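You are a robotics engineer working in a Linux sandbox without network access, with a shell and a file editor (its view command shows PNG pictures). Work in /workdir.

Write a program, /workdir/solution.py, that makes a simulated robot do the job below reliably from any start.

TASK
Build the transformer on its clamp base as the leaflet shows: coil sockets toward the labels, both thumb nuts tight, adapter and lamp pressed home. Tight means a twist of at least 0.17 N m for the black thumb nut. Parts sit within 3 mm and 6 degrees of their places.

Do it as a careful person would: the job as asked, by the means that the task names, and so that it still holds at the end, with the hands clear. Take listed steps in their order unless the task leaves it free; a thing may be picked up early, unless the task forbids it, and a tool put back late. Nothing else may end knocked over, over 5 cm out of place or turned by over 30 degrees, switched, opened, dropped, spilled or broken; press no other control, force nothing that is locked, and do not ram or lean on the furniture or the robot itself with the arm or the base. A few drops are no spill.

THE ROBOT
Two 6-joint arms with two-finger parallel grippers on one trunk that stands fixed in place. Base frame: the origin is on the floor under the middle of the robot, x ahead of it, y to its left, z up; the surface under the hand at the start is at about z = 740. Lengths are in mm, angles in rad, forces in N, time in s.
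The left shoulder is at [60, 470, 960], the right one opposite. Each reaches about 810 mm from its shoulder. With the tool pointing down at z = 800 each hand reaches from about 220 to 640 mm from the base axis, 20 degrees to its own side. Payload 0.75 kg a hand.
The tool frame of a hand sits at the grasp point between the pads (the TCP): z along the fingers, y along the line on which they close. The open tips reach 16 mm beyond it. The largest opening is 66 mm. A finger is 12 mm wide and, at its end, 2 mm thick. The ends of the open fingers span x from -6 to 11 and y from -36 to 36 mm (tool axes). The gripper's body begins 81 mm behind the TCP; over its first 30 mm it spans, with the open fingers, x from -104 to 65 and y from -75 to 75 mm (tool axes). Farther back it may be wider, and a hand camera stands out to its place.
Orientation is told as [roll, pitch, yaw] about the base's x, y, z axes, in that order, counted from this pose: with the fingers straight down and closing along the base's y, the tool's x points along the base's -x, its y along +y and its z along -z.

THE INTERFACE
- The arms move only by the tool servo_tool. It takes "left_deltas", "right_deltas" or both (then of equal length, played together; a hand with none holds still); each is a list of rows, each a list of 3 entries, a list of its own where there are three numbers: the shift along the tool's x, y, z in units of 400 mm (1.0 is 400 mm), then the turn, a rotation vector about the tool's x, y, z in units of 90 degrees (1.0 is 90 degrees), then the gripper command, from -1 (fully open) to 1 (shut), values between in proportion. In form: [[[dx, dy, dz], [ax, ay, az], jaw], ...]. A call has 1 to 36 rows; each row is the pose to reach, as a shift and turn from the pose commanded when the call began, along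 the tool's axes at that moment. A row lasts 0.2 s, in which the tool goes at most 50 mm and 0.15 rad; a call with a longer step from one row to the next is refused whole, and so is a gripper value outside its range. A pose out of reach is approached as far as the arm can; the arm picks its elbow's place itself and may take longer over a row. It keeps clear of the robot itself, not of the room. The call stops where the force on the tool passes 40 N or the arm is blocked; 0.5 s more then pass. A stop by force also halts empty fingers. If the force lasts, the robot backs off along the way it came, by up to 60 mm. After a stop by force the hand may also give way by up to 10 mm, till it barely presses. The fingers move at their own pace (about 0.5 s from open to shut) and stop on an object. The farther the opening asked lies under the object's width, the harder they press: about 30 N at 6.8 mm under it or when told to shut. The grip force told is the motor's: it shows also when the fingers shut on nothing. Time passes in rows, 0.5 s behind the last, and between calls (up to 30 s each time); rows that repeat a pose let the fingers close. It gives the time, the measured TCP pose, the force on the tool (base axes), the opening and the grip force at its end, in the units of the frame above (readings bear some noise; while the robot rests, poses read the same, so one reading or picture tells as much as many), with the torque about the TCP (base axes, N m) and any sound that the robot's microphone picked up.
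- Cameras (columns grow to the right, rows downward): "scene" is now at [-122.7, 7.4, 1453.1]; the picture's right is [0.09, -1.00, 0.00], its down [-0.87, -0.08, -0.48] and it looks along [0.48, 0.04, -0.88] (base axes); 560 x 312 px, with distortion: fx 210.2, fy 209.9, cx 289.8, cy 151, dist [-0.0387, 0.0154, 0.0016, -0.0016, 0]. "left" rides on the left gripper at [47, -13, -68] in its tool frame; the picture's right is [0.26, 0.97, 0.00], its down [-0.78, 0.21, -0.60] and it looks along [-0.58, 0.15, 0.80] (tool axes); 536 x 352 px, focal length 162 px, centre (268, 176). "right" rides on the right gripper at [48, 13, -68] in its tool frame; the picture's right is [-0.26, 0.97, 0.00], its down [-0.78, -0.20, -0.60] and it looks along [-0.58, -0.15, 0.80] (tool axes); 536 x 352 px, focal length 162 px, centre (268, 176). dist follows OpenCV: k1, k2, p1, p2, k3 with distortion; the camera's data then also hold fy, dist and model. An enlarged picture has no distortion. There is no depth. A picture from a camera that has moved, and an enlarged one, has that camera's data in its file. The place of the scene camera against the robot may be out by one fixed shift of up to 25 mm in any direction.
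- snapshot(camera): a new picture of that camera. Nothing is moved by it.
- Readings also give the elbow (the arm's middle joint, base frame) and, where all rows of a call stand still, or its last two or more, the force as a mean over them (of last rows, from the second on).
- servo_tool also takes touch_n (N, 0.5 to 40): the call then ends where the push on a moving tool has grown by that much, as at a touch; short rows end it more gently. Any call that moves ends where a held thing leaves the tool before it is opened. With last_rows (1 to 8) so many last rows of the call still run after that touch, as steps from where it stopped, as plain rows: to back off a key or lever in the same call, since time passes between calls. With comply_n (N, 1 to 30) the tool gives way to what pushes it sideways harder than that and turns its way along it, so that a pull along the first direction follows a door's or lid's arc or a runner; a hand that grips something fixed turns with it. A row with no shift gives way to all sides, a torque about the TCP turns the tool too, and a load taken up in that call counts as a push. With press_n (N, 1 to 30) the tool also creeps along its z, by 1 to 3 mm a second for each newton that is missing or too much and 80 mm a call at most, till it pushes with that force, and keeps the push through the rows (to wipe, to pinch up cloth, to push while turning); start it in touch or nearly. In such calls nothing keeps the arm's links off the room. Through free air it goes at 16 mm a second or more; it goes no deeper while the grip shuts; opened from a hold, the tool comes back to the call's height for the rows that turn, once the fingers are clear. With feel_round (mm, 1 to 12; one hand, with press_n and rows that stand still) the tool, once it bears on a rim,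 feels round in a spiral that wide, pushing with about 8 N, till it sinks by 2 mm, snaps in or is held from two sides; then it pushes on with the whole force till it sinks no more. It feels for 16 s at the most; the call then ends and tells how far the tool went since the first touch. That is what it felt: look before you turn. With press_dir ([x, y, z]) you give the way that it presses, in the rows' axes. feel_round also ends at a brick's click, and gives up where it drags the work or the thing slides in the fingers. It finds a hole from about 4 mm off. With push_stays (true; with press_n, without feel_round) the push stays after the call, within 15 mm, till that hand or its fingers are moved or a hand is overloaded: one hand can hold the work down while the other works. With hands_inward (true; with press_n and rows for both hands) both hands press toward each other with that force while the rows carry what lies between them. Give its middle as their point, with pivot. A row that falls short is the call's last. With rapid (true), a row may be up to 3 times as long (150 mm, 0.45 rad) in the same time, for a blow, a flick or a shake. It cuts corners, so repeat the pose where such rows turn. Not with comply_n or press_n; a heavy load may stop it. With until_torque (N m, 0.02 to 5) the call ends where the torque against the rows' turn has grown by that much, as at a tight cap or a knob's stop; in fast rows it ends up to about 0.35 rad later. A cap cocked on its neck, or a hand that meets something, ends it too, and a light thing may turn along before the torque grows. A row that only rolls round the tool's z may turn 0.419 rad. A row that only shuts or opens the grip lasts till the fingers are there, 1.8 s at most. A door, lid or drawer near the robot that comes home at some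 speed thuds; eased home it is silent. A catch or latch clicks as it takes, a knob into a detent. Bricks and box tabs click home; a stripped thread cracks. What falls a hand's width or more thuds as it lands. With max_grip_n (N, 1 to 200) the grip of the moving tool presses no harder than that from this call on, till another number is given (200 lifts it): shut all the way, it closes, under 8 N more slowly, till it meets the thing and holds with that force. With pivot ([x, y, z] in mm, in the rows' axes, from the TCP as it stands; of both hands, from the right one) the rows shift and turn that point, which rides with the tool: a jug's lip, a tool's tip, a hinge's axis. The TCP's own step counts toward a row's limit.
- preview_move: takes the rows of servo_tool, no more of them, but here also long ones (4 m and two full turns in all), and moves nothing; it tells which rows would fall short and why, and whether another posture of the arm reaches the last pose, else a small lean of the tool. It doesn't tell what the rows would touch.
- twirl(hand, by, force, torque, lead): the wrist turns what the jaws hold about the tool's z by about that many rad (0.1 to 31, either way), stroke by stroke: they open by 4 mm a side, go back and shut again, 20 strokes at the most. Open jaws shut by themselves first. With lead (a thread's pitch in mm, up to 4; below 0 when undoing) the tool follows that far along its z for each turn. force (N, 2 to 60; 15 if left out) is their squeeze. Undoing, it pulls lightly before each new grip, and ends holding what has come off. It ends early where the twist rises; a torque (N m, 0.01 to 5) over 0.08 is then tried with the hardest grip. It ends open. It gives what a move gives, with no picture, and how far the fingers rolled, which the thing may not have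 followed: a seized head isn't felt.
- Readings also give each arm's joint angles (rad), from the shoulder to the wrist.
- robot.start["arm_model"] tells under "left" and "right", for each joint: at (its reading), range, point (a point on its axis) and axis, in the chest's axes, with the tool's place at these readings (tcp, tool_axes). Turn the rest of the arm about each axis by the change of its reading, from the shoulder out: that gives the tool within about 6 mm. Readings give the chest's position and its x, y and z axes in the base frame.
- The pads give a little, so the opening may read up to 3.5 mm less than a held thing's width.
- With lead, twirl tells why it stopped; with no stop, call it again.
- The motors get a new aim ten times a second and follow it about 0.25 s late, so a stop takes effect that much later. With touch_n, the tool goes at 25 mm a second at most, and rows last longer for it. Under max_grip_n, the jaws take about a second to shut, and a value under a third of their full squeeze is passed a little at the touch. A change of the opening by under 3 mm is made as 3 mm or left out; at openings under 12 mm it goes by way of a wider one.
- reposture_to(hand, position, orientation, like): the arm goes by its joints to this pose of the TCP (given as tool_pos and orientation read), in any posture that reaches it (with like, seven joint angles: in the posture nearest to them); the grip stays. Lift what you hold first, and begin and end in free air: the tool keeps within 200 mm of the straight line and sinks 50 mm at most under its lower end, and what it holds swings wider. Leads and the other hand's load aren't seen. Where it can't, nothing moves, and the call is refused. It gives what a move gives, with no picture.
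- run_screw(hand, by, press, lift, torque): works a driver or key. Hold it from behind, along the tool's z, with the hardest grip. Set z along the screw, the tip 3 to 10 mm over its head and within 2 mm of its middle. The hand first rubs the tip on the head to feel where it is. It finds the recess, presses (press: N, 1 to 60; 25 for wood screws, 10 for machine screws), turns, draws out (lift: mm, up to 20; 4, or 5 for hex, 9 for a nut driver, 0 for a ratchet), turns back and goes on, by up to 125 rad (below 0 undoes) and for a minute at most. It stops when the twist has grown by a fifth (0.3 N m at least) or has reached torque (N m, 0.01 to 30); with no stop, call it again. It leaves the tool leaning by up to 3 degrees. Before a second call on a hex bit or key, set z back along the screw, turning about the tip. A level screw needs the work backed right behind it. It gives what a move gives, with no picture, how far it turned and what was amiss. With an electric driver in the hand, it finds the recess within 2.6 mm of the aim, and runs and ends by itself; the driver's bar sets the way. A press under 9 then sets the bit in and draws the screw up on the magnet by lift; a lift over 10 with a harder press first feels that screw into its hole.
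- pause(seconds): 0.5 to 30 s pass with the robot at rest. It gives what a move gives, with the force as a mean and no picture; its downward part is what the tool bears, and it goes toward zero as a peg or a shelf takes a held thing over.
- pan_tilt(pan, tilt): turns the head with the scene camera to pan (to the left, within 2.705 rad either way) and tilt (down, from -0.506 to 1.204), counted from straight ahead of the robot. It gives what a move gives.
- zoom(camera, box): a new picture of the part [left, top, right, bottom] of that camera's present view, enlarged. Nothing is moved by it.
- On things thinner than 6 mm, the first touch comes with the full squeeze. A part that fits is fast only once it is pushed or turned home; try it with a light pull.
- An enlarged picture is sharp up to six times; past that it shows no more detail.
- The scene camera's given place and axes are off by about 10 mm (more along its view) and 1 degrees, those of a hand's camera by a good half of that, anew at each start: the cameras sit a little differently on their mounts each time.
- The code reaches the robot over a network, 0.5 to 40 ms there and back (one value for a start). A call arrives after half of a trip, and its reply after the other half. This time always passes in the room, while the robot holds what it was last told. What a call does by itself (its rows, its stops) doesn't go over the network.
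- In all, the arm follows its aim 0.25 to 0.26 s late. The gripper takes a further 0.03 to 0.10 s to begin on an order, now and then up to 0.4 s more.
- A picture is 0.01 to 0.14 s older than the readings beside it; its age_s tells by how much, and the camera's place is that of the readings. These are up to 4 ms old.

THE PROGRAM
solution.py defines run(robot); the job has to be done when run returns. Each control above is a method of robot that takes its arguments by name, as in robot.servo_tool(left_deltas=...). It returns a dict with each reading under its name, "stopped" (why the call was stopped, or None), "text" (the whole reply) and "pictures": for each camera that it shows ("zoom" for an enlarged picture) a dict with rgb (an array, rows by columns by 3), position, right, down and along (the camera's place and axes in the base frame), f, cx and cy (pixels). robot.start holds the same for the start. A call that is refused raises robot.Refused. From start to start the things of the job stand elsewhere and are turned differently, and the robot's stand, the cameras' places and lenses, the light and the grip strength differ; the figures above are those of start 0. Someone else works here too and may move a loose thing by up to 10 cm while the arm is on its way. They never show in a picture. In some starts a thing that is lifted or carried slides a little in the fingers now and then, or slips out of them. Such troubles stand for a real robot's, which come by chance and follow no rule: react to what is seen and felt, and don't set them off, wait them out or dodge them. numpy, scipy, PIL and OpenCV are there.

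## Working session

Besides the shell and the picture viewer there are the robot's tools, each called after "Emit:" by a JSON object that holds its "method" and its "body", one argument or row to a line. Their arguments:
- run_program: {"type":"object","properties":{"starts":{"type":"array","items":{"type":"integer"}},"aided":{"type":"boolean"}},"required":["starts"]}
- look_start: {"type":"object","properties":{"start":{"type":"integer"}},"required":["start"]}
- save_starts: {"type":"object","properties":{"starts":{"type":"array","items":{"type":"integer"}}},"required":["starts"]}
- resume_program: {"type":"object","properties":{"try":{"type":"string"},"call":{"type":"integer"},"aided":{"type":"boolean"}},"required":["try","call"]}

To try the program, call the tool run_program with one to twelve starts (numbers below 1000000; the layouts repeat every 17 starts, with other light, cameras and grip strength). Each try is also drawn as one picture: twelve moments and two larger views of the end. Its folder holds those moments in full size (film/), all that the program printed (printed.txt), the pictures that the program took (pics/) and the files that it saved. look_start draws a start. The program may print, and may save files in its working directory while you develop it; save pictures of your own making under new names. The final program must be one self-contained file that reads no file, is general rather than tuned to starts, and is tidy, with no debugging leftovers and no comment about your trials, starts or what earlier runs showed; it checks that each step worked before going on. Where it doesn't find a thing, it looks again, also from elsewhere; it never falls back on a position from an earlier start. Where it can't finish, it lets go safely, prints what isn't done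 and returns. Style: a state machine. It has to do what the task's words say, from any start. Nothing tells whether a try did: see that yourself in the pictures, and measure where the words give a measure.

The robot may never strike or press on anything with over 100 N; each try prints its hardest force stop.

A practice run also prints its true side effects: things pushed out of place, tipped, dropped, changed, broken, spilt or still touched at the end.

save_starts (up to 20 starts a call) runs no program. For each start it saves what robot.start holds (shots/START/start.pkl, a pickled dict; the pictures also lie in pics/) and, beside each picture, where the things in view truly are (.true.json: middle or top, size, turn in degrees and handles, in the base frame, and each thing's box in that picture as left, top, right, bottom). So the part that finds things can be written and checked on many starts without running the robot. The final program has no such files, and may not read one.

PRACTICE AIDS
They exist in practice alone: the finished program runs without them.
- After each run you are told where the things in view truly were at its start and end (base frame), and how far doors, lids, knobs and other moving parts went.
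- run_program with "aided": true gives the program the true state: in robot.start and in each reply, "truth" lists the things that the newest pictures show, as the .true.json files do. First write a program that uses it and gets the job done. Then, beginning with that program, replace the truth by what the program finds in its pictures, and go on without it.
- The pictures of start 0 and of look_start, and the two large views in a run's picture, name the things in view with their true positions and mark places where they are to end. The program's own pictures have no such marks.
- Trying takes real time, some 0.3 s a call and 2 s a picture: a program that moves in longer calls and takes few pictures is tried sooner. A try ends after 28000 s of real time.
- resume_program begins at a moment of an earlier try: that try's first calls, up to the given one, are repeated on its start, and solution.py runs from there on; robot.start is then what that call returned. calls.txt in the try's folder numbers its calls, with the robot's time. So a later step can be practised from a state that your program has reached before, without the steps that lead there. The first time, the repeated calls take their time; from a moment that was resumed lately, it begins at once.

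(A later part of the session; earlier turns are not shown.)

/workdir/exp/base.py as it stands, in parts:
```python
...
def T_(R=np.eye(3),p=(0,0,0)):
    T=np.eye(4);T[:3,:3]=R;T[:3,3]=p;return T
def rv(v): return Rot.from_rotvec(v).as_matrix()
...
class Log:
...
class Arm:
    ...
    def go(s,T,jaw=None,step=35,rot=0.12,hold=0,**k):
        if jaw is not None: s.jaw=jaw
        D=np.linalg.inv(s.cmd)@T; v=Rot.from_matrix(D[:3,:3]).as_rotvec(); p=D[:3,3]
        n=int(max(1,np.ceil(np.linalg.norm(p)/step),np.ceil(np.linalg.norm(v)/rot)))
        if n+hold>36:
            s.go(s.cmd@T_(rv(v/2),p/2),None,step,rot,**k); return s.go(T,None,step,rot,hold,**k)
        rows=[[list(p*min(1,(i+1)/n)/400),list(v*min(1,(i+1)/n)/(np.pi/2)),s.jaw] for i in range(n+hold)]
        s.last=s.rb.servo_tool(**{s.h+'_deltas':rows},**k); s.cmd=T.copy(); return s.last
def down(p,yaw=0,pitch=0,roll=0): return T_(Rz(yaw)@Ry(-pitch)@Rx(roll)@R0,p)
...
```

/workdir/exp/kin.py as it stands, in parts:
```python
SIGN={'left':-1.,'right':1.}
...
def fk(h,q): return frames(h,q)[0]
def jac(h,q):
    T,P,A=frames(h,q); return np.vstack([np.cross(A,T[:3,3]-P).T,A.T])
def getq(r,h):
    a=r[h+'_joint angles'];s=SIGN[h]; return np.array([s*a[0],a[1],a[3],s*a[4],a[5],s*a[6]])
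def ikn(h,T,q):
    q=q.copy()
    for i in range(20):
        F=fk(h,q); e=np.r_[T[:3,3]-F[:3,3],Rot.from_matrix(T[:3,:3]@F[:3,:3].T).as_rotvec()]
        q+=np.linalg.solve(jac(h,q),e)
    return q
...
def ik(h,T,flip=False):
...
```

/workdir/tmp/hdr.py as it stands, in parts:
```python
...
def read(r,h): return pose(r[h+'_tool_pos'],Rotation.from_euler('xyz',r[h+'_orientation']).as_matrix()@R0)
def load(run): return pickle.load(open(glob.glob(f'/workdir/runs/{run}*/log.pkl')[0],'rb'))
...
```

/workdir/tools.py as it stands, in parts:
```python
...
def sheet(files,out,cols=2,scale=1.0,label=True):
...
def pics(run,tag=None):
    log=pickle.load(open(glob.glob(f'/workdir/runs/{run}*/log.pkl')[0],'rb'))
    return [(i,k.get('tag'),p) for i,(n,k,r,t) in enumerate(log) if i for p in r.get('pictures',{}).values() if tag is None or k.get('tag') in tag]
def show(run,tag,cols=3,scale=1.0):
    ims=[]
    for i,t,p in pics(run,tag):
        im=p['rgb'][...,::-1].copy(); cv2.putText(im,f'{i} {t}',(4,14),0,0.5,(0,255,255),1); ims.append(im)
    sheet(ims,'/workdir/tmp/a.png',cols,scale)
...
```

```bash
cd /workdir && cat exp/e1.py && python - <<'E'
exec(open('tmp/hdr.py').read())
log=load('007_start7')
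print(log[1][2]['text']); print(log[1][2].keys())
print([ (i,l[0],l[1].get('tag')) for i,l in enumerate(load('006'))][:80])
E
ls runs/005_start0 runs/004_start0
```

```text
def run(robot):
    print(os.getcwd(),os.cpu_count(),os.path.exists('/workdir/NOTES.md'))
    rb=Log(robot); L=Arm(rb,'left'); R=Arm(rb,'right')
    def show(t,a,r):
        M=read(r,a.h); e=M[:3,3]-a.cmd[:3,3]; w=Rot.from_matrix(M[:3,:3]@a.cmd[:3,:3].T).as_rotvec()
        print(t,r['clock'],np.round(e,1),np.round(w,3),r[a.h+'_joint angles'],r[a.h+'_ft_force'],r[a.h+'_wrist_torque'])
    R.go(down([260,-350,1030]))
    show('go',L,L.go(down([400,200,900])))
    for i in range(6): show('p',L,rb.pause(seconds=0.5))
    for i in range(3): show('p',L,rb.pause(seconds=3))
    for ax in range(3):
        for sg in (1,-1):
            for i in range(5):
                T=L.cmd.copy();T[ax,3]+=sg*1.5
                show(f'{ax} {sg}',L,L.go(T))
            show('p',L,rb.pause(seconds=2))
    show('go',L,L.go(down([400,200,1000])))
    for i in range(4): show('p',L,rb.pause(seconds=1))
    r=rb.reposture_to(hand='left',position=[400,200,900],orientation=[0,0,0]); L.cmd=down([400,200,900]); show('rep',L,r); print(r['text'])
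    for i in range(4): show('p',L,rb.pause(seconds=1))
    r=rb.reposture_to(hand='left',position=[402,200,900],orientation=[0,0,0]); L.cmd=down([402,200,900]); show('rep',L,r)
    print(rb.preview_move(left_deltas=[[[-0.6,-0.3,0],[0,0,0],-1]])['text'])
    print([(n,round(t,2)) for n,k,r,t in rb.log])
    rb.save()
clock: 2.1
left_tool_pos: [260.6, 128.2, 1093.1]
left_orientation: [0.012, 0.006, -0.002]
left_ft_force: [-0.2, -0.3, 0.1]
left_wrist_torque: [-0.06, 0.04, -0.05]
left_gripper_width: 66.0
left_finger_force: 0.1
left_joint angles: [1.04, 0.145, 0.0, 1.278, 0.0, 1.733, 1.038]
left_elbow: [112.0, 381.9, 1247.9]
right_tool_pos: [277.9, -347.7, 1028.2]
right_orientation: [0.0, 0.009, 0.002]
right_ft_force: [7.5, 5.3, 3.4]
right_wrist_torque: [-0.19, 0.19, -0.02]
right_gripper_width: 66.0
right_finger_force: 0.1
right_joint angles: [0.508, -0.349, 0.0, 2.035, 0.003, 1.464, 0.506]
right_elbow: [18.9, -493.0, 1261.9]
right joints allow a turn about the tool's z of: [2.443, -3.491]
chest position: [0.1, -0.2, 960.0]
chest axes: [[1.0, 0.0, 0.0], [0.0, 1.0, 0.0], [0.0, 0.0, 1.0]]
head pan, tilt: [0.286, 1.077]
dict_keys(['stopped', 'text', 'clock', 'left_tool_pos', 'left_orientation', 'left_ft_force', 'left_wrist_torque', 'left_gripper_width', 'left_finger_force', 'left_joint angles', 'left_elbow', 'right_tool_pos', 'right_orientation', 'right_ft_force', 'right_wrist_torque', 'right_gripper_width', 'right_finger_force', 'right_joint angles', 'right_elbow', "right joints allow a turn about the tool's z of", 'chest position', 'chest axes', 'head pan, tilt', 'truth', 'pictures'])
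[(0, 'start', None), (1, 'servo_tool', None), (2, 'servo_tool', None), (3, 'pan_tilt', None), (4, 'snapshot', None), (5, 'zoom', 'scene'), (6, 'zoom', 'scene'), (7, 'zoom', 'scene'), (8, 'zoom', 'scene'), (9, 'servo_tool', 'scene'), (10, 'zoom', 'blue'), (11, 'servo_tool', 'blue'), (12, 'zoom', 'blue'), (13, 'servo_tool', 'blue'), (14, 'zoom', 'blue'), (15, 'servo_tool', 'blue'), (16, 'zoom', 'adapter'), (17, 'servo_tool', 'adapter'), (18, 'zoom', 'adapter'), (19, 'servo_tool', 'adapter'), (20, 'zoom', 'adapter'), (21, 'servo_tool', 'adapter'), (22, 'zoom', 'nut'), (23, 'servo_tool', 'nut'), (24, 'zoom', 'nut'), (25, 'servo_tool', 'nut'), (26, 'zoom', 'nut'), (27, 'servo_tool', 'nut'), (28, 'zoom', 'lamp'), (29, 'servo_tool', 'lamp'), (30, 'zoom', 'lamp'), (31, 'servo_tool', 'lamp'), (32, 'zoom', 'lamp'), (33, 'servo_tool', 'lamp'), (34, 'servo_tool', 'lamp'), (35, 'zoom', 'base'), (36, 'servo_tool', 'base'), (37, 'zoom', 'base'), (38, 'servo_tool', 'base'), (39, 'zoom', 'post'), (40, 'servo_tool', 'post'), (41, 'zoom', 'post'), (42, 'servo_tool', 'post'), (43, 'servo_tool', 'post'), (44, 'servo_tool', 'post'), (45, 'zoom', 'core'), (46, 'servo_tool', 'core'), (47, 'zoom', 'core'), (48, 'servo_tool', 'core'), (49, 'zoom', 'bar'), (50, 'servo_tool', 'bar'), (51, 'zoom', 'bar'), (52, 'servo_tool', 'bar'), (53, 'zoom', 'yoke'), (54, 'servo_tool', 'yoke'), (55, 'servo_tool', 'yoke'), (56, 'snapshot', 'fing'), (57, 'servo_tool', 'fing'), (58, 'snapshot', 'fing'), (59, 'servo_tool', 'fing'), (60, 'snapshot', 'fing'), (61, 'servo_tool', 'fing'), (62, 'snapshot', 'fing')]
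runs/004_start0:
calls.txt
film
film.png
l.png
l00.png
l01.png
l10.png
l11.png
l20.png
l21.png
pics
printed.txt
s.png
solution.py

runs/005_start0:
calls.txt
film
film.png
log.pkl
pics
printed.txt
solution.py
```

```bash
cd /workdir && rm -f tmp/a.png; python -c "
from tools import *
show('006',['yoke','core','fing'],3,1.0)"
```

```text
(no output)
```

View /workdir/tmp/a.png

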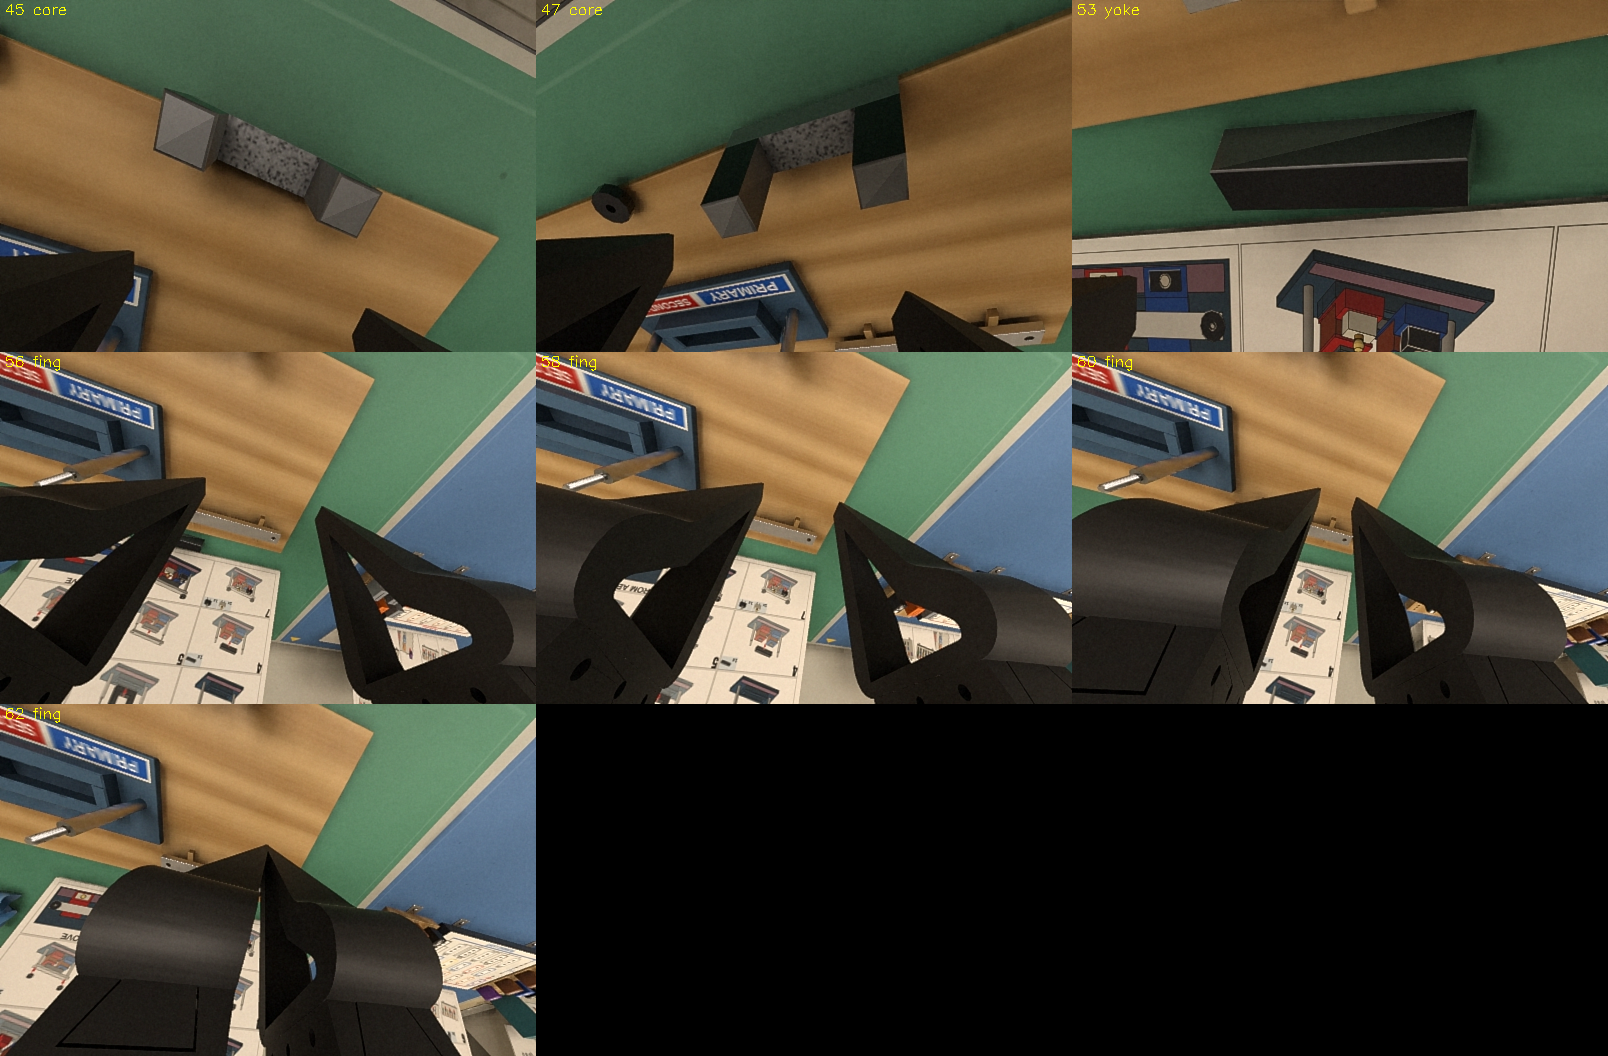

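```bash
cd /workdir && rm -f tmp/a.png; python - <<'E'
exec(open('tmp/hdr.py').read())
ims=[]
for run in ('007_start10','007_start3','007_start7'):
    log=load(run); th={t['name']:t for t in log[0][2]['truth']}; Y=np.array(th['iron yoke']['centre'])
    got=[]
    for i,t,p in pics(run,['scene','cal','fing']):
        d=Y-p['position']; z=d@p['along']
        if z<50: continue
        u,v=p['cx']+p['f']*(d@p['right'])/z,p['cy']+p['f']*(d@p['down'])/z; s=p['f']/z*70
        H,W=p['rgb'].shape[:2]
        if s*.5<u<W-s*.5 and s*.4<v<H-s*.4:
            M=np.array([[150/s,0,150-150/s*u],[0,150/s,150-150/s*v]]); got.append((-s,i,cv2.warpAffine(p['rgb'][...,::-1],M,(300,300),flags=cv2.INTER_CUBIC)))
    got.sort(key=lambda g:g[:2]); got=[g[2] for g in got[:5]]; got+=[np.zeros((300,300,3),np.uint8)]*(5-len(got)); ims+=got
sheet([np.clip(i*1.6,0,255).astype(np.uint8) for i in ims],'tmp/a.png',5)
E
```

```text
(no output)
```

View /workdir/tmp/a.png

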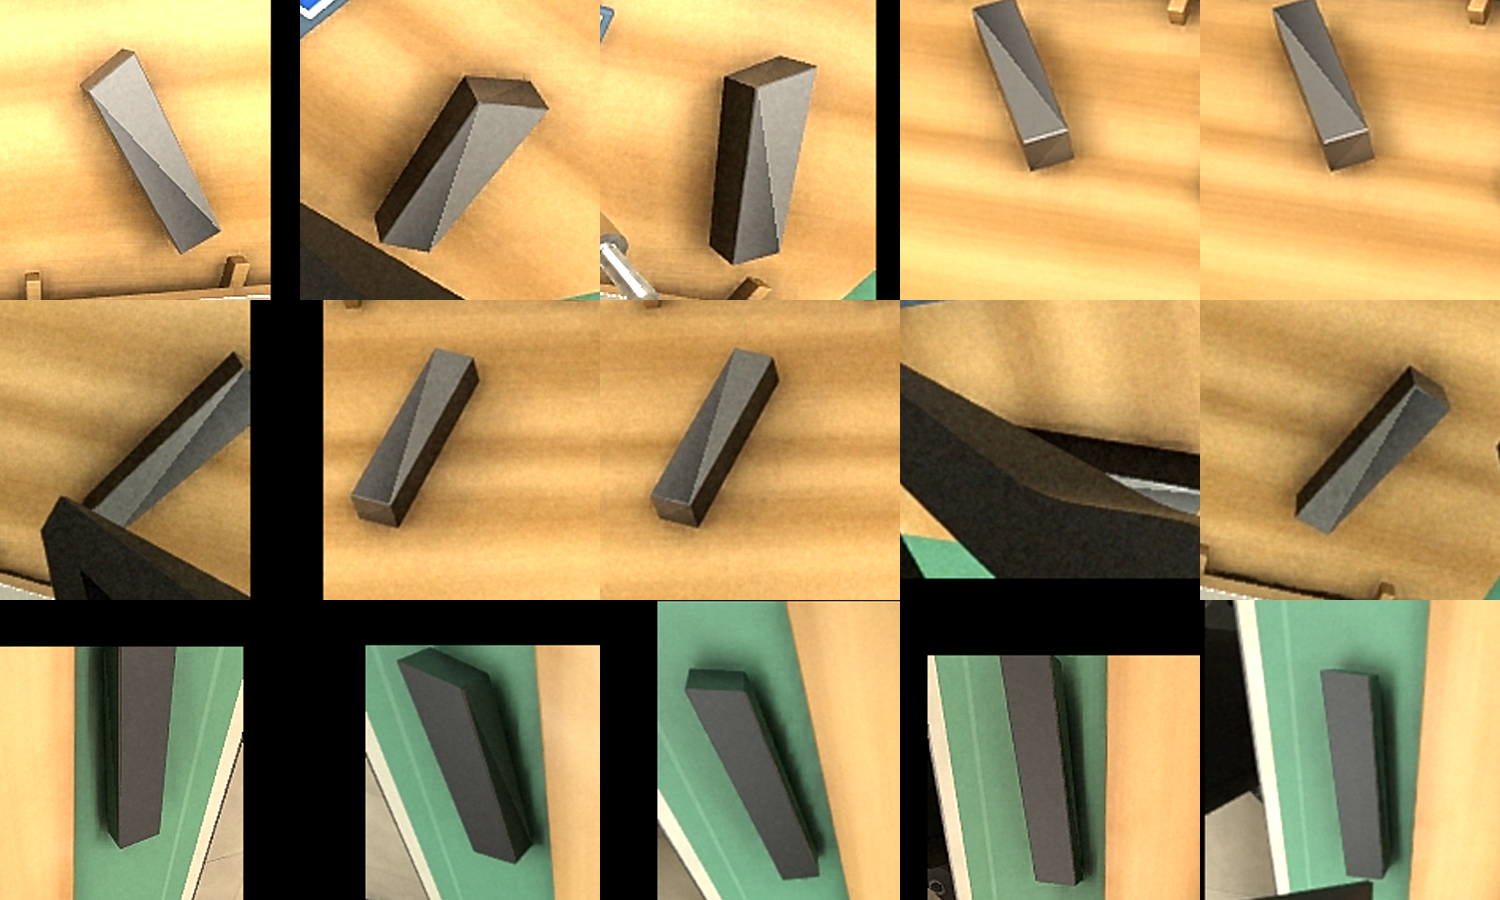

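```bash
cd /workdir && cat > tmp/an9.py <<'E'
exec(open('exp/base.py').read()); exec(open('exp/kin.py').read())
import glob
np.set_printoptions(precision=2,suppress=True,linewidth=200)
X=[];Y=[];M=[]
for run in ('005','006'):
    log=pickle.load(open(glob.glob(f'runs/{run}*/log.pkl')[0],'rb'))
    cmd={h:read(log[0][2],h) for h in SIGN}; ok={h:True for h in SIGN}; prev={h:getq(log[0][2],h) for h in SIGN}
    for n,k,r,t in log[1:]:
        if n=='reposture_to': ok[k['hand']]=False
        for h in SIGN:
            if h+'_deltas' in k:
                row=k[h+'_deltas'][-1]; cmd[h]=cmd[h]@T_(rv(np.array(row[1])*np.pi/2),np.array(row[0])*400)
                if r['stopped']: ok[h]=False
                if ok[h]:
                    q=ikn(h,read(r,h),getq(r,h)); qc=ikn(h,cmd[h],q); J=jac(h,q); J[:3]/=1000
                    tau=J.T@np.r_[r[h+'_ft_force'],r[h+'_wrist_torque']]
                    X.append(qc-q);Y.append(tau);M.append(q-prev[h]); prev[h]=q
X=np.array(X)*1000;Y=np.array(Y);M=np.array(M)
for j in range(6):
    A=np.c_[X[:,j],np.ones(len(X))]; c=np.linalg.lstsq(A,Y[:,j],rcond=None)[0]
    print(j,'K',(c[0]*1000).round(1),'b',c[1].round(3),'res',(Y[:,j]-A@c).std().round(3),'range',X[:,j].min().round(1),X[:,j].max().round(1))
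for x,y,m in list(zip(X,Y,M))[-32:]: print(x.round(1),y,np.sign(m.round(3)).astype(int))
E
python tmp/an9.py
```

```text
0 K -28.4 b 0.015 res 0.343 range -8.5 34.2
1 K -0.0 b 0.363 res 1.144 range -25.3 5148.2
2 K -0.2 b -0.142 res 2.883 range -10227.9 10.3
3 K -4.4 b -0.011 res 0.136 range -20.2 55.6
4 K 0.5 b -0.134 res 1.625 range -21.3 5084.6
5 K -0.0 b 0.008 res 0.04 range -60.3 36.1
[  1.8 -22.7 -12.   -1.1   7.1  -1.3] [-0.07  2.32  1.45 -0.01 -0.29 -0.  ] [-1 -1 -1 -1  1 -1]
[ -0.2 -12.    6.5  -0.8   8.2   1.9] [ 0.09 -0.16 -2.86  0.14 -2.11  0.03] [-1 -1  1  1 -1 -1]
[-2.7 -1.5  0.6  7.   7.  -5.5] [-0.18 -0.12 -2.87 -0.13 -2.13 -0.01] [ 1 -1  1 -1 -1  1]
[-1.7 10.1 -7.2 -1.  -4.7 -1.2] [0.46 0.78 3.62 0.23 2.44 0.04] [-1  1 -1  0 -1 -1]
[  2.5 -25.3   7.9   1.6  -3.8 -10.4] [-0.15  0.15 -3.62  0.02 -2.39  0.03] [ 1 -1  1 -1 -1 -1]
[  4.8 -15.9   8.4  -9.5  -2.3  12.6] [ 0.17  0.62 -2.5  -0.09 -1.18  0.07] [ 1 -1  1 -1 -1  1]
[ -1.2  13.4 -12.1  -4.7  11.1   1.3] [0.32 0.67 3.54 0.08 1.97 0.01] [-1  1 -1  1  1 -1]
[  2.9 -23.8   4.   -4.4   1.7  -1.6] [-0.75  0.36 -3.36 -0.24 -2.24  0.05] [ 1 -1  1  0 -1 -1]
[  3.9 -19.6   9.7 -20.2  -6.2  20.2] [-0.45  0.46 -2.93 -0.04 -1.08  0.05] [-1 -1  1 -1 -1  1]
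[ 0.1 15.3 -5.3  8.5  0.1 -5.5] [-0.21  0.88  3.65 -0.23  1.69 -0.09] [ 1  1 -1  1  1  1]
[ 0.2 -7.3  7.9  2.4 -3.  -1.4] [-0.03 -0.46 -2.75 -0.08 -1.29 -0.  ] [ 1 -1  1  1 -1 -1]
[-4.3  8.2  0.2  5.2  0.7 -2.7] [ 0.72  0.76  3.69 -0.02  1.96 -0.06] [-1  1 -1  1  1  1]
[  3.8 -16.2   7.4   2.1  -1.   -2.6] [-0.33  0.05 -3.53 -0.08 -1.91  0.03] [ 1 -1  1 -1 -1  1]
[ -0.3 -15.5   6.7  11.8  -0.3  -9.9] [-0.38  0.06 -2.44 -0.07 -1.3   0.08] [ 1 -1  1 -1 -1 -1]
[-3.5 16.4 -9.4  3.3 10.1  2.1] [ 0.29  0.65  3.44 -0.21  1.61 -0.07] [-1  1 -1  1  1  1]
[  0.6 -19.2 -13.8   0.7   9.7   0.5] [-0.12  2.21  1.44 -0.04 -0.4  -0.01] [ 1 -1 -1 -1  1  1]
[     3.9   5148.2 -10227.9      2.3   5084.6      6.4] [-0.46  0.27  1.5  -0.1   2.29 -0.05] [ 1  1 -1 -1  1  1]
[ -8.5  46.3 -85.9  55.6  -1.8 -60.3] [ 0.85  0.61 -3.07 -0.31 -1.41  0.02] [ 1 -1  1 -1 -1  1]
[ -8.3  51.6 -81.8  30.6  -1.8 -32.2] [ 0.95  0.95 -2.44 -0.31 -1.6   0.03] [-1 -1  1 -1  1  1]
[   3.3  126.6 -199.5    5.    81.8    4.7] [0.36 2.   4.96 0.17 3.31 0.08] [-1  1 -1  1  1 -1]
[  5.8  55.4 -71.5   5.2  11.2   6.5] [-0.15  0.01 -3.4  -0.1  -2.58 -0.02] [ 1 -1  1  0 -1  1]
[ 34.2  65.8 -37.4   1.3 -21.3  36.1] [ 0.01 -0.28 -3.13 -0.01 -2.02  0.05] [-1 -1  1  1  1 -1]
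[-2.4 15.8 -7.2  3.1 -8.2 -1.7] [ 0.47  1.02  4.18  0.11  2.76 -0.03] [-1  1 -1  1 -1 -1]
[ -1.  -15.9   7.4  -5.3  -4.   15.6] [-0.33 -0.26 -3.98  0.07 -1.96 -0.07] [-1 -1  1  1 -1  1]
[-0.1  7.1  2.   9.4 -3.3 -5.6] [-0.45  3.6   6.12 -0.07  4.86  0.02] [ 1  1 -1 -1  1 -1]
[  2.3 -22.4   2.2  10.   -4.3  -3. ] [-0.37  0.46 -3.73 -0.1  -2.24  0.05] [-1 -1  1 -1 -1  1]
[ -3.8  17.2 -15.7  42.3  -0.7 -35.9] [ 0.41 -0.08  3.17 -0.03  1.86 -0.06] [-1  1 -1  1 -1 -1]
[  1.5 -18.4 -13.2   0.8  14.5  -7.8] [ 0.01  2.54  1.62  0.11 -0.26  0.03] [-1 -1 -1 -1  1 -1]
[ 1.  19.5  3.   5.1 -0.9 -5.2] [-0.34 -2.25 -2.11 -0.05 -0.25  0.02] [ 1  1  1 -1 -1 -1]
[-0.  14.2  2.2  5.9 -0.7 -6.4] [-0.02 -0.02  1.59 -0.01  0.91 -0.02] [ 1  1  1 -1  0  1]
[-0.5 13.6  2.2  7.3 -1.6 -7.4] [-0.03 -0.95 -0.94  0.02 -0.08  0.02] [ 0  1  0 -1  1  1]
[ 0.2 12.3  1.6  5.5 -1.  -5. ] [ 0.03 -1.27 -1.03  0.09 -0.03  0.04] [-1  1  1  1 -1 -1]
```

```bash
cd /workdir && cat > exp/e4.py <<'E'
def run(robot):
    rb=Log(robot); L=Arm(rb,'left'); R=Arm(rb,'right'); D=[]
    def rec(tag,a,qc):
        r=a.last; q=ikn(a.h,read(r,a.h),getq(r,a.h)); D.append((tag,a.h,r['clock'],qc.copy(),q,np.r_[r[a.h+'_ft_force'],r[a.h+'_wrist_torque']],r['stopped']))
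    def to(tag,a,qc,**k): a.go(fk(a.h,qc),**k); rec(tag,a,qc)
    def wait(tag,a,qc,s): a.last=rb.pause(seconds=s); rec(tag,a,qc)
    for a,P in ((L,[470,250,930]),(R,[250,-330,900])):
        T=down(P,0,0.3); a.go(T,1); q0=ik(a.h,T)
        for x in list(range(0,30,6))+list(range(30,-30,-4))+list(range(-30,31,4)): to('tri',a,q0+x/1000)
        for t in (0.5,0.5,1,2,4,8): wait('creep',a,q0+0.03,t)
        to('step',a,q0-0.04)
        for t in (0.5,0.5,1,2,4): wait('creep',a,q0-0.04,t)
        to('step',a,q0+0.04)
        for t in (0.5,0.5,1,2): wait('creep',a,q0+0.04,t)
    for a,P,lean in ((L,[330,400,775],0.0),(R,[230,-330,775],0.5)):
        P=np.array(P,float); a.go(down(P+[0,0,50],0,lean))
        for dz in list(range(0,-44,-4))+list(range(-44,5,4)):
            to('press',a,ik(a.h,down(P+[0,0,dz],0,lean)),hold=1)
            if a.last['stopped']: print(a.last['text']); break
        a.go(down(P+[0,0,150]))
    pickle.dump(D,open('d.pkl','wb'))
E
cat exp/base.py exp/kin.py exp/e4.py > solution.py
```

```text
(no output)
```

Emit:
{"method": "run_program", "body": {
  "starts": [0,4,8]
}}

```text
start 0: the program crashed; ended at 149 s after 123 calls; force stops 1, the hardest at 44 N; side effects: none; picture: runs/008_start0/film.png
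truly, at the start (base frame, mm): horseshoe core middle [450.0, 265.0, 784.0], turned -90.0 degrees; iron yoke middle [334.0, 255.0, 759.0], turned 29.0 degrees; clamp bar middle [522.0, 265.0, 764.0], turned -90.0 degrees; blue coil middle [432.0, -180.0, 771.0], turned -90.0 degrees; red coil middle [437.0, -98.0, 771.0], turned 81.0 degrees; black thumb nut middle [324.0, -232.0, 756.0], turned 83.0 degrees; black thumb nut middle [345.0, -170.0, 756.0], turned 90.0 degrees; coax adapter middle [478.0, -247.0, 755.0], turned -67.0 degrees; white lamp module middle [302.0, -26.0, 757.0], turned 141.0 degrees; clamp base middle [445.0, 70.0, 813.0], turned -90.0 degrees; transformer kit board middle [435.0, 70.0, 754.0], turned -90.0 degrees; transformer leaflet middle [729.0, 134.0, 873.0], turned -87.0 degrees
truly, at the end (base frame, mm): horseshoe core middle [450.0, 265.0, 784.0], turned -90.0 degrees; iron yoke middle [334.0, 255.0, 759.0], turned 29.0 degrees; clamp bar middle [522.0, 265.0, 764.0], turned -90.0 degrees; blue coil middle [432.0, -180.0, 771.0], turned -90.0 degrees; red coil middle [437.0, -98.0, 771.0], turned 81.0 degrees; black thumb nut middle [324.0, -232.0, 756.0], turned 83.0 degrees; black thumb nut middle [345.0, -170.0, 756.0], turned 90.0 degrees; coax adapter middle [478.0, -247.0, 755.0], turned -67.0 degrees; white lamp module middle [302.0, -26.0, 757.0], turned 141.0 degrees; brown resistor module middle [529.0, 643.0, 767.0], turned -90.0 degrees; transistor module middle [529.0, 688.0, 767.0], turned -90.0 degrees; clamp base middle [445.0, 70.0, 813.0], turned -90.0 degrees; transformer kit board middle [435.0, 70.0, 754.0], turned -90.0 degrees; orange resistor module middle [631.0, 643.0, 767.0], turned -90.0 degrees
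clock: 143.6
left_tool_pos: [333.7, 395.7, 756.7]
left_orientation: [-0.016, -0.014, 0.003]
left_ft_force: [0.9, -1.2, 1.2]
left_wrist_torque: [0.0, 0.09, 0.05]
left_gripper_width: 0.0
left_finger_force: 0.1
left_joint angles: [0.257, 0.316, 0.0, 2.377, 0.028, 0.431, 0.234]
left_elbow: [205.1, 432.2, 1227.0]
right_tool_pos: [226.0, -337.4, 880.4]
right_orientation: [-0.045, -0.214, -0.021]
right_ft_force: [-1.0, -0.7, 2.3]
right_wrist_torque: [-0.28, 0.16, -0.05]
right_gripper_width: 0.0
right_finger_force: 23.5
right_joint angles: [0.857, -0.347, 0.0, 2.59, -0.267, 0.813, 1.058]
right_elbow: [29.8, -504.8, 1262.1]
left joints allow a turn about the tool's z of: [3.316, -2.793]
chest position: [-0.0, 0.1, 960.1]
chest axes: [[1.0, -0.0001, 0.0], [0.0001, 1.0, 0.0], [0.0, 0.0, 1.0]]
head pan, tilt: [0.087, 1.068]
stops so far: 1, the hardest at 44 N
stopped in row 2 (left hand): the force on the tool passed its limit at 44 N (the readings are from after the stop); the commanded pose is now the measured one
Traceback (most recent call last):
  File "solution.py", line 90, in run
    to('press',a,ik(a.h,down(P+[0,0,dz],0,lean)),hold=1)
    ~~^^^^^^^^^^^^^^^^^^^^^^^^^^^^^^^^^^^^^^^^^^^^^^^^^^
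  File "solution.py", line 77, in to
    def to(tag,a,qc,**k): a.go(fk(a.h,qc),**k); rec(tag,a,qc)
                               ~~^^^^^^^^
  File "solution.py", line 49, in fk
    def fk(h,q): return frames(h,q)[0]
                        ~~~~~~^^^^^
  File "solution.py", line 44, in frames
    R=Rz(q[0]); p0=np.array([60,-470*SIGN[h],960.]); P=[p0,p0]; A=[np.array([0,0,1.]),R[:,1]]
         ~^^^
TypeError: 'NoneType' object is not subscriptable

start 4: the program crashed; ended at 150 s after 123 calls; force stops 1, the hardest at 42 N; side effects: none; picture: runs/008_start4/film.png
truly, at the start (base frame, mm): horseshoe core middle [617.0, 148.0, 750.0], turned 93.0 degrees; iron yoke middle [412.0, 285.0, 759.0], turned -108.0 degrees; clamp bar middle [522.0, 265.0, 764.0], turned -90.0 degrees; blue coil middle [432.0, -180.0, 771.0], turned -90.0 degrees; red coil middle [432.0, -95.0, 771.0], turned -90.0 degrees; black thumb nut middle [636.0, -120.0, 747.0], turned -30.0 degrees; black thumb nut middle [345.0, -170.0, 756.0], turned 90.0 degrees; coax adapter middle [461.0, -257.0, 753.0], turned -151.0 degrees; white lamp module middle [608.0, -199.0, 748.0], turned 150.0 degrees; clamp base middle [445.0, 70.0, 813.0], turned -90.0 degrees; transformer kit board middle [435.0, 70.0, 754.0], turned -90.0 degrees
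truly, at the end (base frame, mm): horseshoe core middle [617.0, 148.0, 750.0], turned 93.0 degrees; iron yoke middle [412.0, 285.0, 759.0], turned -108.0 degrees; clamp bar middle [522.0, 265.0, 764.0], turned -90.0 degrees; blue coil middle [432.0, -180.0, 771.0], turned -90.0 degrees; red coil middle [432.0, -95.0, 771.0], turned -90.0 degrees; black thumb nut middle [636.0, -120.0, 747.0], turned -30.0 degrees; black thumb nut middle [345.0, -170.0, 756.0], turned 90.0 degrees; coax adapter middle [461.0, -257.0, 753.0], turned -151.0 degrees; white lamp module middle [608.0, -199.0, 748.0], turned 150.0 degrees; orange resistor module middle [528.0, 598.0, 767.0], turned -90.0 degrees; brown resistor module middle [529.0, 643.0, 767.0], turned -90.0 degrees; clamp base middle [445.0, 70.0, 813.0], turned -90.0 degrees; transistor module middle [529.0, 688.0, 767.0], turned -90.0 degrees; transformer kit board middle [435.0, 70.0, 754.0], turned -90.0 degrees
clock: 144.3
left_tool_pos: [331.5, 394.7, 756.5]
left_orientation: [-0.012, -0.008, -0.007]
left_ft_force: [2.4, -2.7, 3.2]
left_wrist_torque: [-0.03, 0.0, 0.08]
left_gripper_width: 0.0
left_finger_force: 0.2
left_joint angles: [0.264, 0.316, 0.0, 2.379, 0.023, 0.436, 0.236]
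left_elbow: [204.0, 431.1, 1226.9]
right_tool_pos: [227.1, -340.3, 879.2]
right_orientation: [-0.049, -0.216, -0.018]
right_ft_force: [-0.9, -0.2, 1.4]
right_wrist_torque: [-0.24, 0.14, -0.04]
right_gripper_width: 0.0
right_finger_force: 25.6
right_joint angles: [0.845, -0.347, 0.0, 2.597, -0.272, 0.806, 1.047]
right_elbow: [29.1, -504.0, 1262.2]
left joints allow a turn about the tool's z of: [3.316, -2.793]
chest position: [0.1, 0.0, 960.0]
chest axes: [[1.0, -0.0001, 0.0], [0.0001, 1.0, 0.0001], [0.0, -0.0001, 1.0]]
head pan, tilt: [0.0, 0.867]
stops so far: 1, the hardest at 42 N
stopped in row 2 (left hand): the force on the tool passed its limit at 42 N (the readings are from after the stop); the commanded pose is now the measured one
Traceback (most recent call last):
  File "solution.py", line 90, in run
    to('press',a,ik(a.h,down(P+[0,0,dz],0,lean)),hold=1)
    ~~^^^^^^^^^^^^^^^^^^^^^^^^^^^^^^^^^^^^^^^^^^^^^^^^^^
  File "solution.py", line 77, in to
    def to(tag,a,qc,**k): a.go(fk(a.h,qc),**k); rec(tag,a,qc)
                               ~~^^^^^^^^
  File "solution.py", line 49, in fk
    def fk(h,q): return frames(h,q)[0]
                        ~~~~~~^^^^^
  File "solution.py", line 44, in frames
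    R=Rz(q[0]); p0=np.array([60,-470*SIGN[h],960.]); P=[p0,p0]; A=[np.array([0,0,1.]),R[:,1]]
         ~^^^
TypeError: 'NoneType' object is not subscriptable

start 8: the program crashed; ended at 150 s after 123 calls; force stops 1, the hardest at 41 N; side effects: none; picture: runs/008_start8/film.png
truly, at the start (base frame, mm): horseshoe core middle [452.0, 256.0, 784.0], turned 8.0 degrees; iron yoke middle [301.0, 202.0, 759.0], turned -106.0 degrees; clamp bar middle [522.0, 265.0, 764.0], turned -90.0 degrees; blue coil middle [412.0, -173.0, 771.0], turned 105.0 degrees; red coil middle [433.0, -95.0, 771.0], turned -90.0 degrees; black thumb nut middle [567.0, -92.0, 756.0], turned -164.0 degrees; black thumb nut middle [345.0, -170.0, 756.0], turned 90.0 degrees; coax adapter middle [461.0, -276.0, 748.0], turned -95.0 degrees; white lamp module middle [578.0, 51.0, 755.0], turned 2.0 degrees; clamp base middle [445.0, 70.0, 813.0], turned -90.0 degrees; transformer kit board middle [435.0, 70.0, 754.0], turned -90.0 degrees; transformer leaflet middle [731.0, 128.0, 873.0], turned -91.0 degrees; orange resistor module middle [528.0, 598.0, 767.0], turned -90.0 degrees; link module middle [579.0, 598.0, 767.0], turned -90.0 degrees; transistor module middle [630.0, 598.0, 767.0], turned -90.0 degrees; brown resistor module middle [528.0, 643.0, 767.0], turned -90.0 degrees
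truly, at the end (base frame, mm): horseshoe core middle [452.0, 256.0, 784.0], turned 8.0 degrees; iron yoke middle [301.0, 202.0, 759.0], turned -106.0 degrees; clamp bar middle [522.0, 265.0, 764.0], turned -90.0 degrees; blue coil middle [412.0, -173.0, 771.0], turned 105.0 degrees; red coil middle [433.0, -95.0, 771.0], turned -90.0 degrees; black thumb nut middle [567.0, -92.0, 756.0], turned -164.0 degrees; black thumb nut middle [345.0, -170.0, 756.0], turned 90.0 degrees; coax adapter middle [461.0, -276.0, 748.0], turned -95.0 degrees; white lamp module middle [578.0, 51.0, 755.0], turned 2.0 degrees; orange resistor module middle [528.0, 598.0, 767.0], turned -90.0 degrees; brown resistor module middle [528.0, 643.0, 767.0], turned -90.0 degrees; link module middle [579.0, 598.0, 767.0], turned -90.0 degrees; link module middle [579.0, 643.0, 767.0], turned -90.0 degrees; clamp base middle [445.0, 70.0, 813.0], turned -90.0 degrees; transistor module middle [528.0, 688.0, 767.0], turned -90.0 degrees; transformer kit board middle [435.0, 70.0, 754.0], turned -90.0 degrees
clock: 144.8
left_tool_pos: [334.0, 396.7, 755.8]
left_orientation: [-0.012, -0.016, 0.002]
left_ft_force: [-1.7, -0.3, 0.2]
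left_wrist_torque: [-0.06, -0.25, 0.09]
left_gripper_width: 0.0
left_finger_force: 0.1
left_joint angles: [0.255, 0.319, 0.0, 2.377, 0.021, 0.429, 0.237]
left_elbow: [206.1, 432.0, 1226.0]
right_tool_pos: [224.1, -338.8, 880.8]
right_orientation: [-0.049, -0.213, -0.019]
right_ft_force: [-3.0, -1.5, -0.3]
right_wrist_torque: [0.11, -0.13, 0.05]
right_gripper_width: 0.0
right_finger_force: 25.2
right_joint angles: [0.86, -0.354, 0.0, 2.595, -0.267, 0.82, 1.058]
right_elbow: [29.0, -506.0, 1262.2]
left joints allow a turn about the tool's z of: [3.316, -2.793]
chest position: [-0.1, 0.1, 960.0]
chest axes: [[1.0, 0.0, 0.0], [0.0, 1.0, 0.0], [0.0, 0.0, 1.0]]
head pan, tilt: [0.187, 1.073]
stops so far: 1, the hardest at 41 N
stopped in row 2 (left hand): the force on the tool passed its limit at 41 N (the readings are from after the stop); the commanded pose is now the measured one
Traceback (most recent call last):
  File "solution.py", line 90, in run
    to('press',a,ik(a.h,down(P+[0,0,dz],0,lean)),hold=1)
    ~~^^^^^^^^^^^^^^^^^^^^^^^^^^^^^^^^^^^^^^^^^^^^^^^^^^
  File "solution.py", line 77, in to
    def to(tag,a,qc,**k): a.go(fk(a.h,qc),**k); rec(tag,a,qc)
                               ~~^^^^^^^^
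  File "solution.py", line 49, in fk
    def fk(h,q): return frames(h,q)[0]
                        ~~~~~~^^^^^
  File "solution.py", line 44, in frames
    R=Rz(q[0]); p0=np.array([60,-470*SIGN[h],960.]); P=[p0,p0]; A=[np.array([0,0,1.]),R[:,1]]
         ~^^^
TypeError: 'NoneType' object is not subscriptable
```

```bash
cd /workdir && python - <<'E'
s=open('exp/e4.py').read()
s=s.replace("(R,[230,-330,775],0.5)","(R,[235,-200,775],0.0)").replace("range(0,-44,-4))+list(range(-44,5,4))","range(0,-42,-3))+list(range(-42,-10,3))").replace("(L,[330,400,775],0.0)","(L,[480,420,775],0.6)")
s=s.replace("            if a.last['stopped']: print(a.last['text']); break","            pickle.dump(D,open('d.pkl','wb'))\n            if a.last['stopped']: a.cmd=read(a.last,a.h); break")
open('exp/e4.py','w').write(s)
exec(open('exp/base.py').read()); exec(open('exp/kin.py').read())
print(ik('left',down([480,420,730],0,0.6)),ik('right',down([235,-200,730],0,0)),ik('right',down([235,-200,825],0,0)))
E
cat exp/base.py exp/kin.py exp/e4.py > solution.py
```

```text
None [0.99572404 0.47354968 2.21414647 0.         0.4538965  0.99572404] [0.99572404 0.19089614 2.19416354 0.         0.75653297 0.99572404]
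```

```bash
cd /workdir && python - <<'E'
s=open('exp/e4.py').read()
s=s.replace("(L,[480,420,775],0.6)","(L,[480,420,775],0.25)")
open('exp/e4.py','w').write(s)
exec(open('exp/base.py').read()); exec(open('exp/kin.py').read())
for l in (0.25,-0.25,0.6,-0.6): print(l,ik('left',down([480,420,730],0,l)),down([480,420,730],0,l)[:3,2])
E
cat exp/base.py exp/kin.py exp/e4.py > solution.py
```

```text
0.25 [-0.13413547  0.58014944  2.00185922  0.10751617  0.313433   -0.23232855] [ 0.24740396  0.         -0.96891242]
-0.25 [-0.10610069  0.78396818  1.54503868 -0.03001471  1.06142914 -0.08818657] [-0.24740396  0.         -0.96891242]
0.6 None [ 0.56464247  0.         -0.82533561]
-0.6 [-0.09354738  1.02532914  1.14503226 -0.05276837  1.56919304 -0.0771951 ] [-0.56464247  0.         -0.82533561]
```

Emit:
{"method": "run_program", "body": {
  "starts": [0,4]
}}

```text
start 0: the program ran to its end; ended at 174 s after 150 calls; force stops 1, the hardest at 40 N; side effects: none; picture: runs/009_start0/film.png
truly, at the start (base frame, mm): horseshoe core middle [450.0, 265.0, 784.0], turned -90.0 degrees; iron yoke middle [334.0, 255.0, 759.0], turned 29.0 degrees; clamp bar middle [522.0, 265.0, 764.0], turned -90.0 degrees; blue coil middle [432.0, -180.0, 771.0], turned -90.0 degrees; red coil middle [437.0, -98.0, 771.0], turned 81.0 degrees; black thumb nut middle [324.0, -232.0, 756.0], turned 83.0 degrees; black thumb nut middle [345.0, -170.0, 756.0], turned 90.0 degrees; coax adapter middle [478.0, -247.0, 755.0], turned -67.0 degrees; white lamp module middle [302.0, -26.0, 757.0], turned 141.0 degrees; clamp base middle [445.0, 70.0, 813.0], turned -90.0 degrees; transformer kit board middle [435.0, 70.0, 754.0], turned -90.0 degrees; transformer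 leaflet middle [729.0, 134.0, 873.0], turned -87.0 degrees
truly, at the end (base frame, mm): horseshoe core middle [450.0, 265.0, 784.0], turned -90.0 degrees; iron yoke middle [334.0, 255.0, 759.0], turned 29.0 degrees; clamp bar middle [522.0, 265.0, 764.0], turned -90.0 degrees; blue coil middle [432.0, -180.0, 771.0], turned -90.0 degrees; red coil middle [437.0, -98.0, 771.0], turned 81.0 degrees; black thumb nut middle [324.0, -232.0, 756.0], turned 83.0 degrees; black thumb nut middle [345.0, -170.0, 756.0], turned 90.0 degrees; coax adapter middle [478.0, -247.0, 755.0], turned -67.0 degrees; white lamp module middle [302.0, -26.0, 757.0], turned 141.0 degrees; orange resistor module middle [528.0, 598.0, 767.0], turned -90.0 degrees; link module middle [579.0, 598.0, 767.0], turned -90.0 degrees; brown resistor module middle [529.0, 643.0, 767.0], turned -90.0 degrees; transistor module middle [630.0, 598.0, 767.0], turned -90.0 degrees; link module middle [580.0, 643.0, 767.0], turned -90.0 degrees; orange resistor module middle [631.0, 643.0, 767.0], turned -90.0 degrees; transistor module middle [529.0, 688.0, 767.0], turned -90.0 degrees

start 4: the program ran to its end; ended at 175 s after 149 calls; force stops 1, the hardest at 41 N; side effects: none; picture: runs/009_start4/film.png
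truly, at the start (base frame, mm): horseshoe core middle [617.0, 148.0, 750.0], turned 93.0 degrees; iron yoke middle [412.0, 285.0, 759.0], turned -108.0 degrees; clamp bar middle [522.0, 265.0, 764.0], turned -90.0 degrees; blue coil middle [432.0, -180.0, 771.0], turned -90.0 degrees; red coil middle [432.0, -95.0, 771.0], turned -90.0 degrees; black thumb nut middle [636.0, -120.0, 747.0], turned -30.0 degrees; black thumb nut middle [345.0, -170.0, 756.0], turned 90.0 degrees; coax adapter middle [461.0, -257.0, 753.0], turned -151.0 degrees; white lamp module middle [608.0, -199.0, 748.0], turned 150.0 degrees; clamp base middle [445.0, 70.0, 813.0], turned -90.0 degrees; transformer kit board middle [435.0, 70.0, 754.0], turned -90.0 degrees
truly, at the end (base frame, mm): horseshoe core middle [617.0, 148.0, 750.0], turned 93.0 degrees; iron yoke middle [412.0, 285.0, 759.0], turned -108.0 degrees; clamp bar middle [522.0, 265.0, 764.0], turned -90.0 degrees; blue coil middle [432.0, -180.0, 771.0], turned -90.0 degrees; red coil middle [432.0, -95.0, 771.0], turned -90.0 degrees; black thumb nut middle [636.0, -120.0, 747.0], turned -30.0 degrees; black thumb nut middle [345.0, -170.0, 756.0], turned 90.0 degrees; coax adapter middle [461.0, -257.0, 753.0], turned -151.0 degrees; white lamp module middle [608.0, -199.0, 748.0], turned 150.0 degrees; orange resistor module middle [528.0, 598.0, 767.0], turned -90.0 degrees; link module middle [579.0, 598.0, 767.0], turned -90.0 degrees; brown resistor module middle [529.0, 643.0, 767.0], turned -90.0 degrees; transistor module middle [630.0, 598.0, 767.0], turned -90.0 degrees; link module middle [580.0, 643.0, 767.0], turned -90.0 degrees; orange resistor module middle [631.0, 643.0, 767.0], turned -90.0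 degrees; transistor module middle [529.0, 688.0, 767.0], turned -90.0 degrees
```

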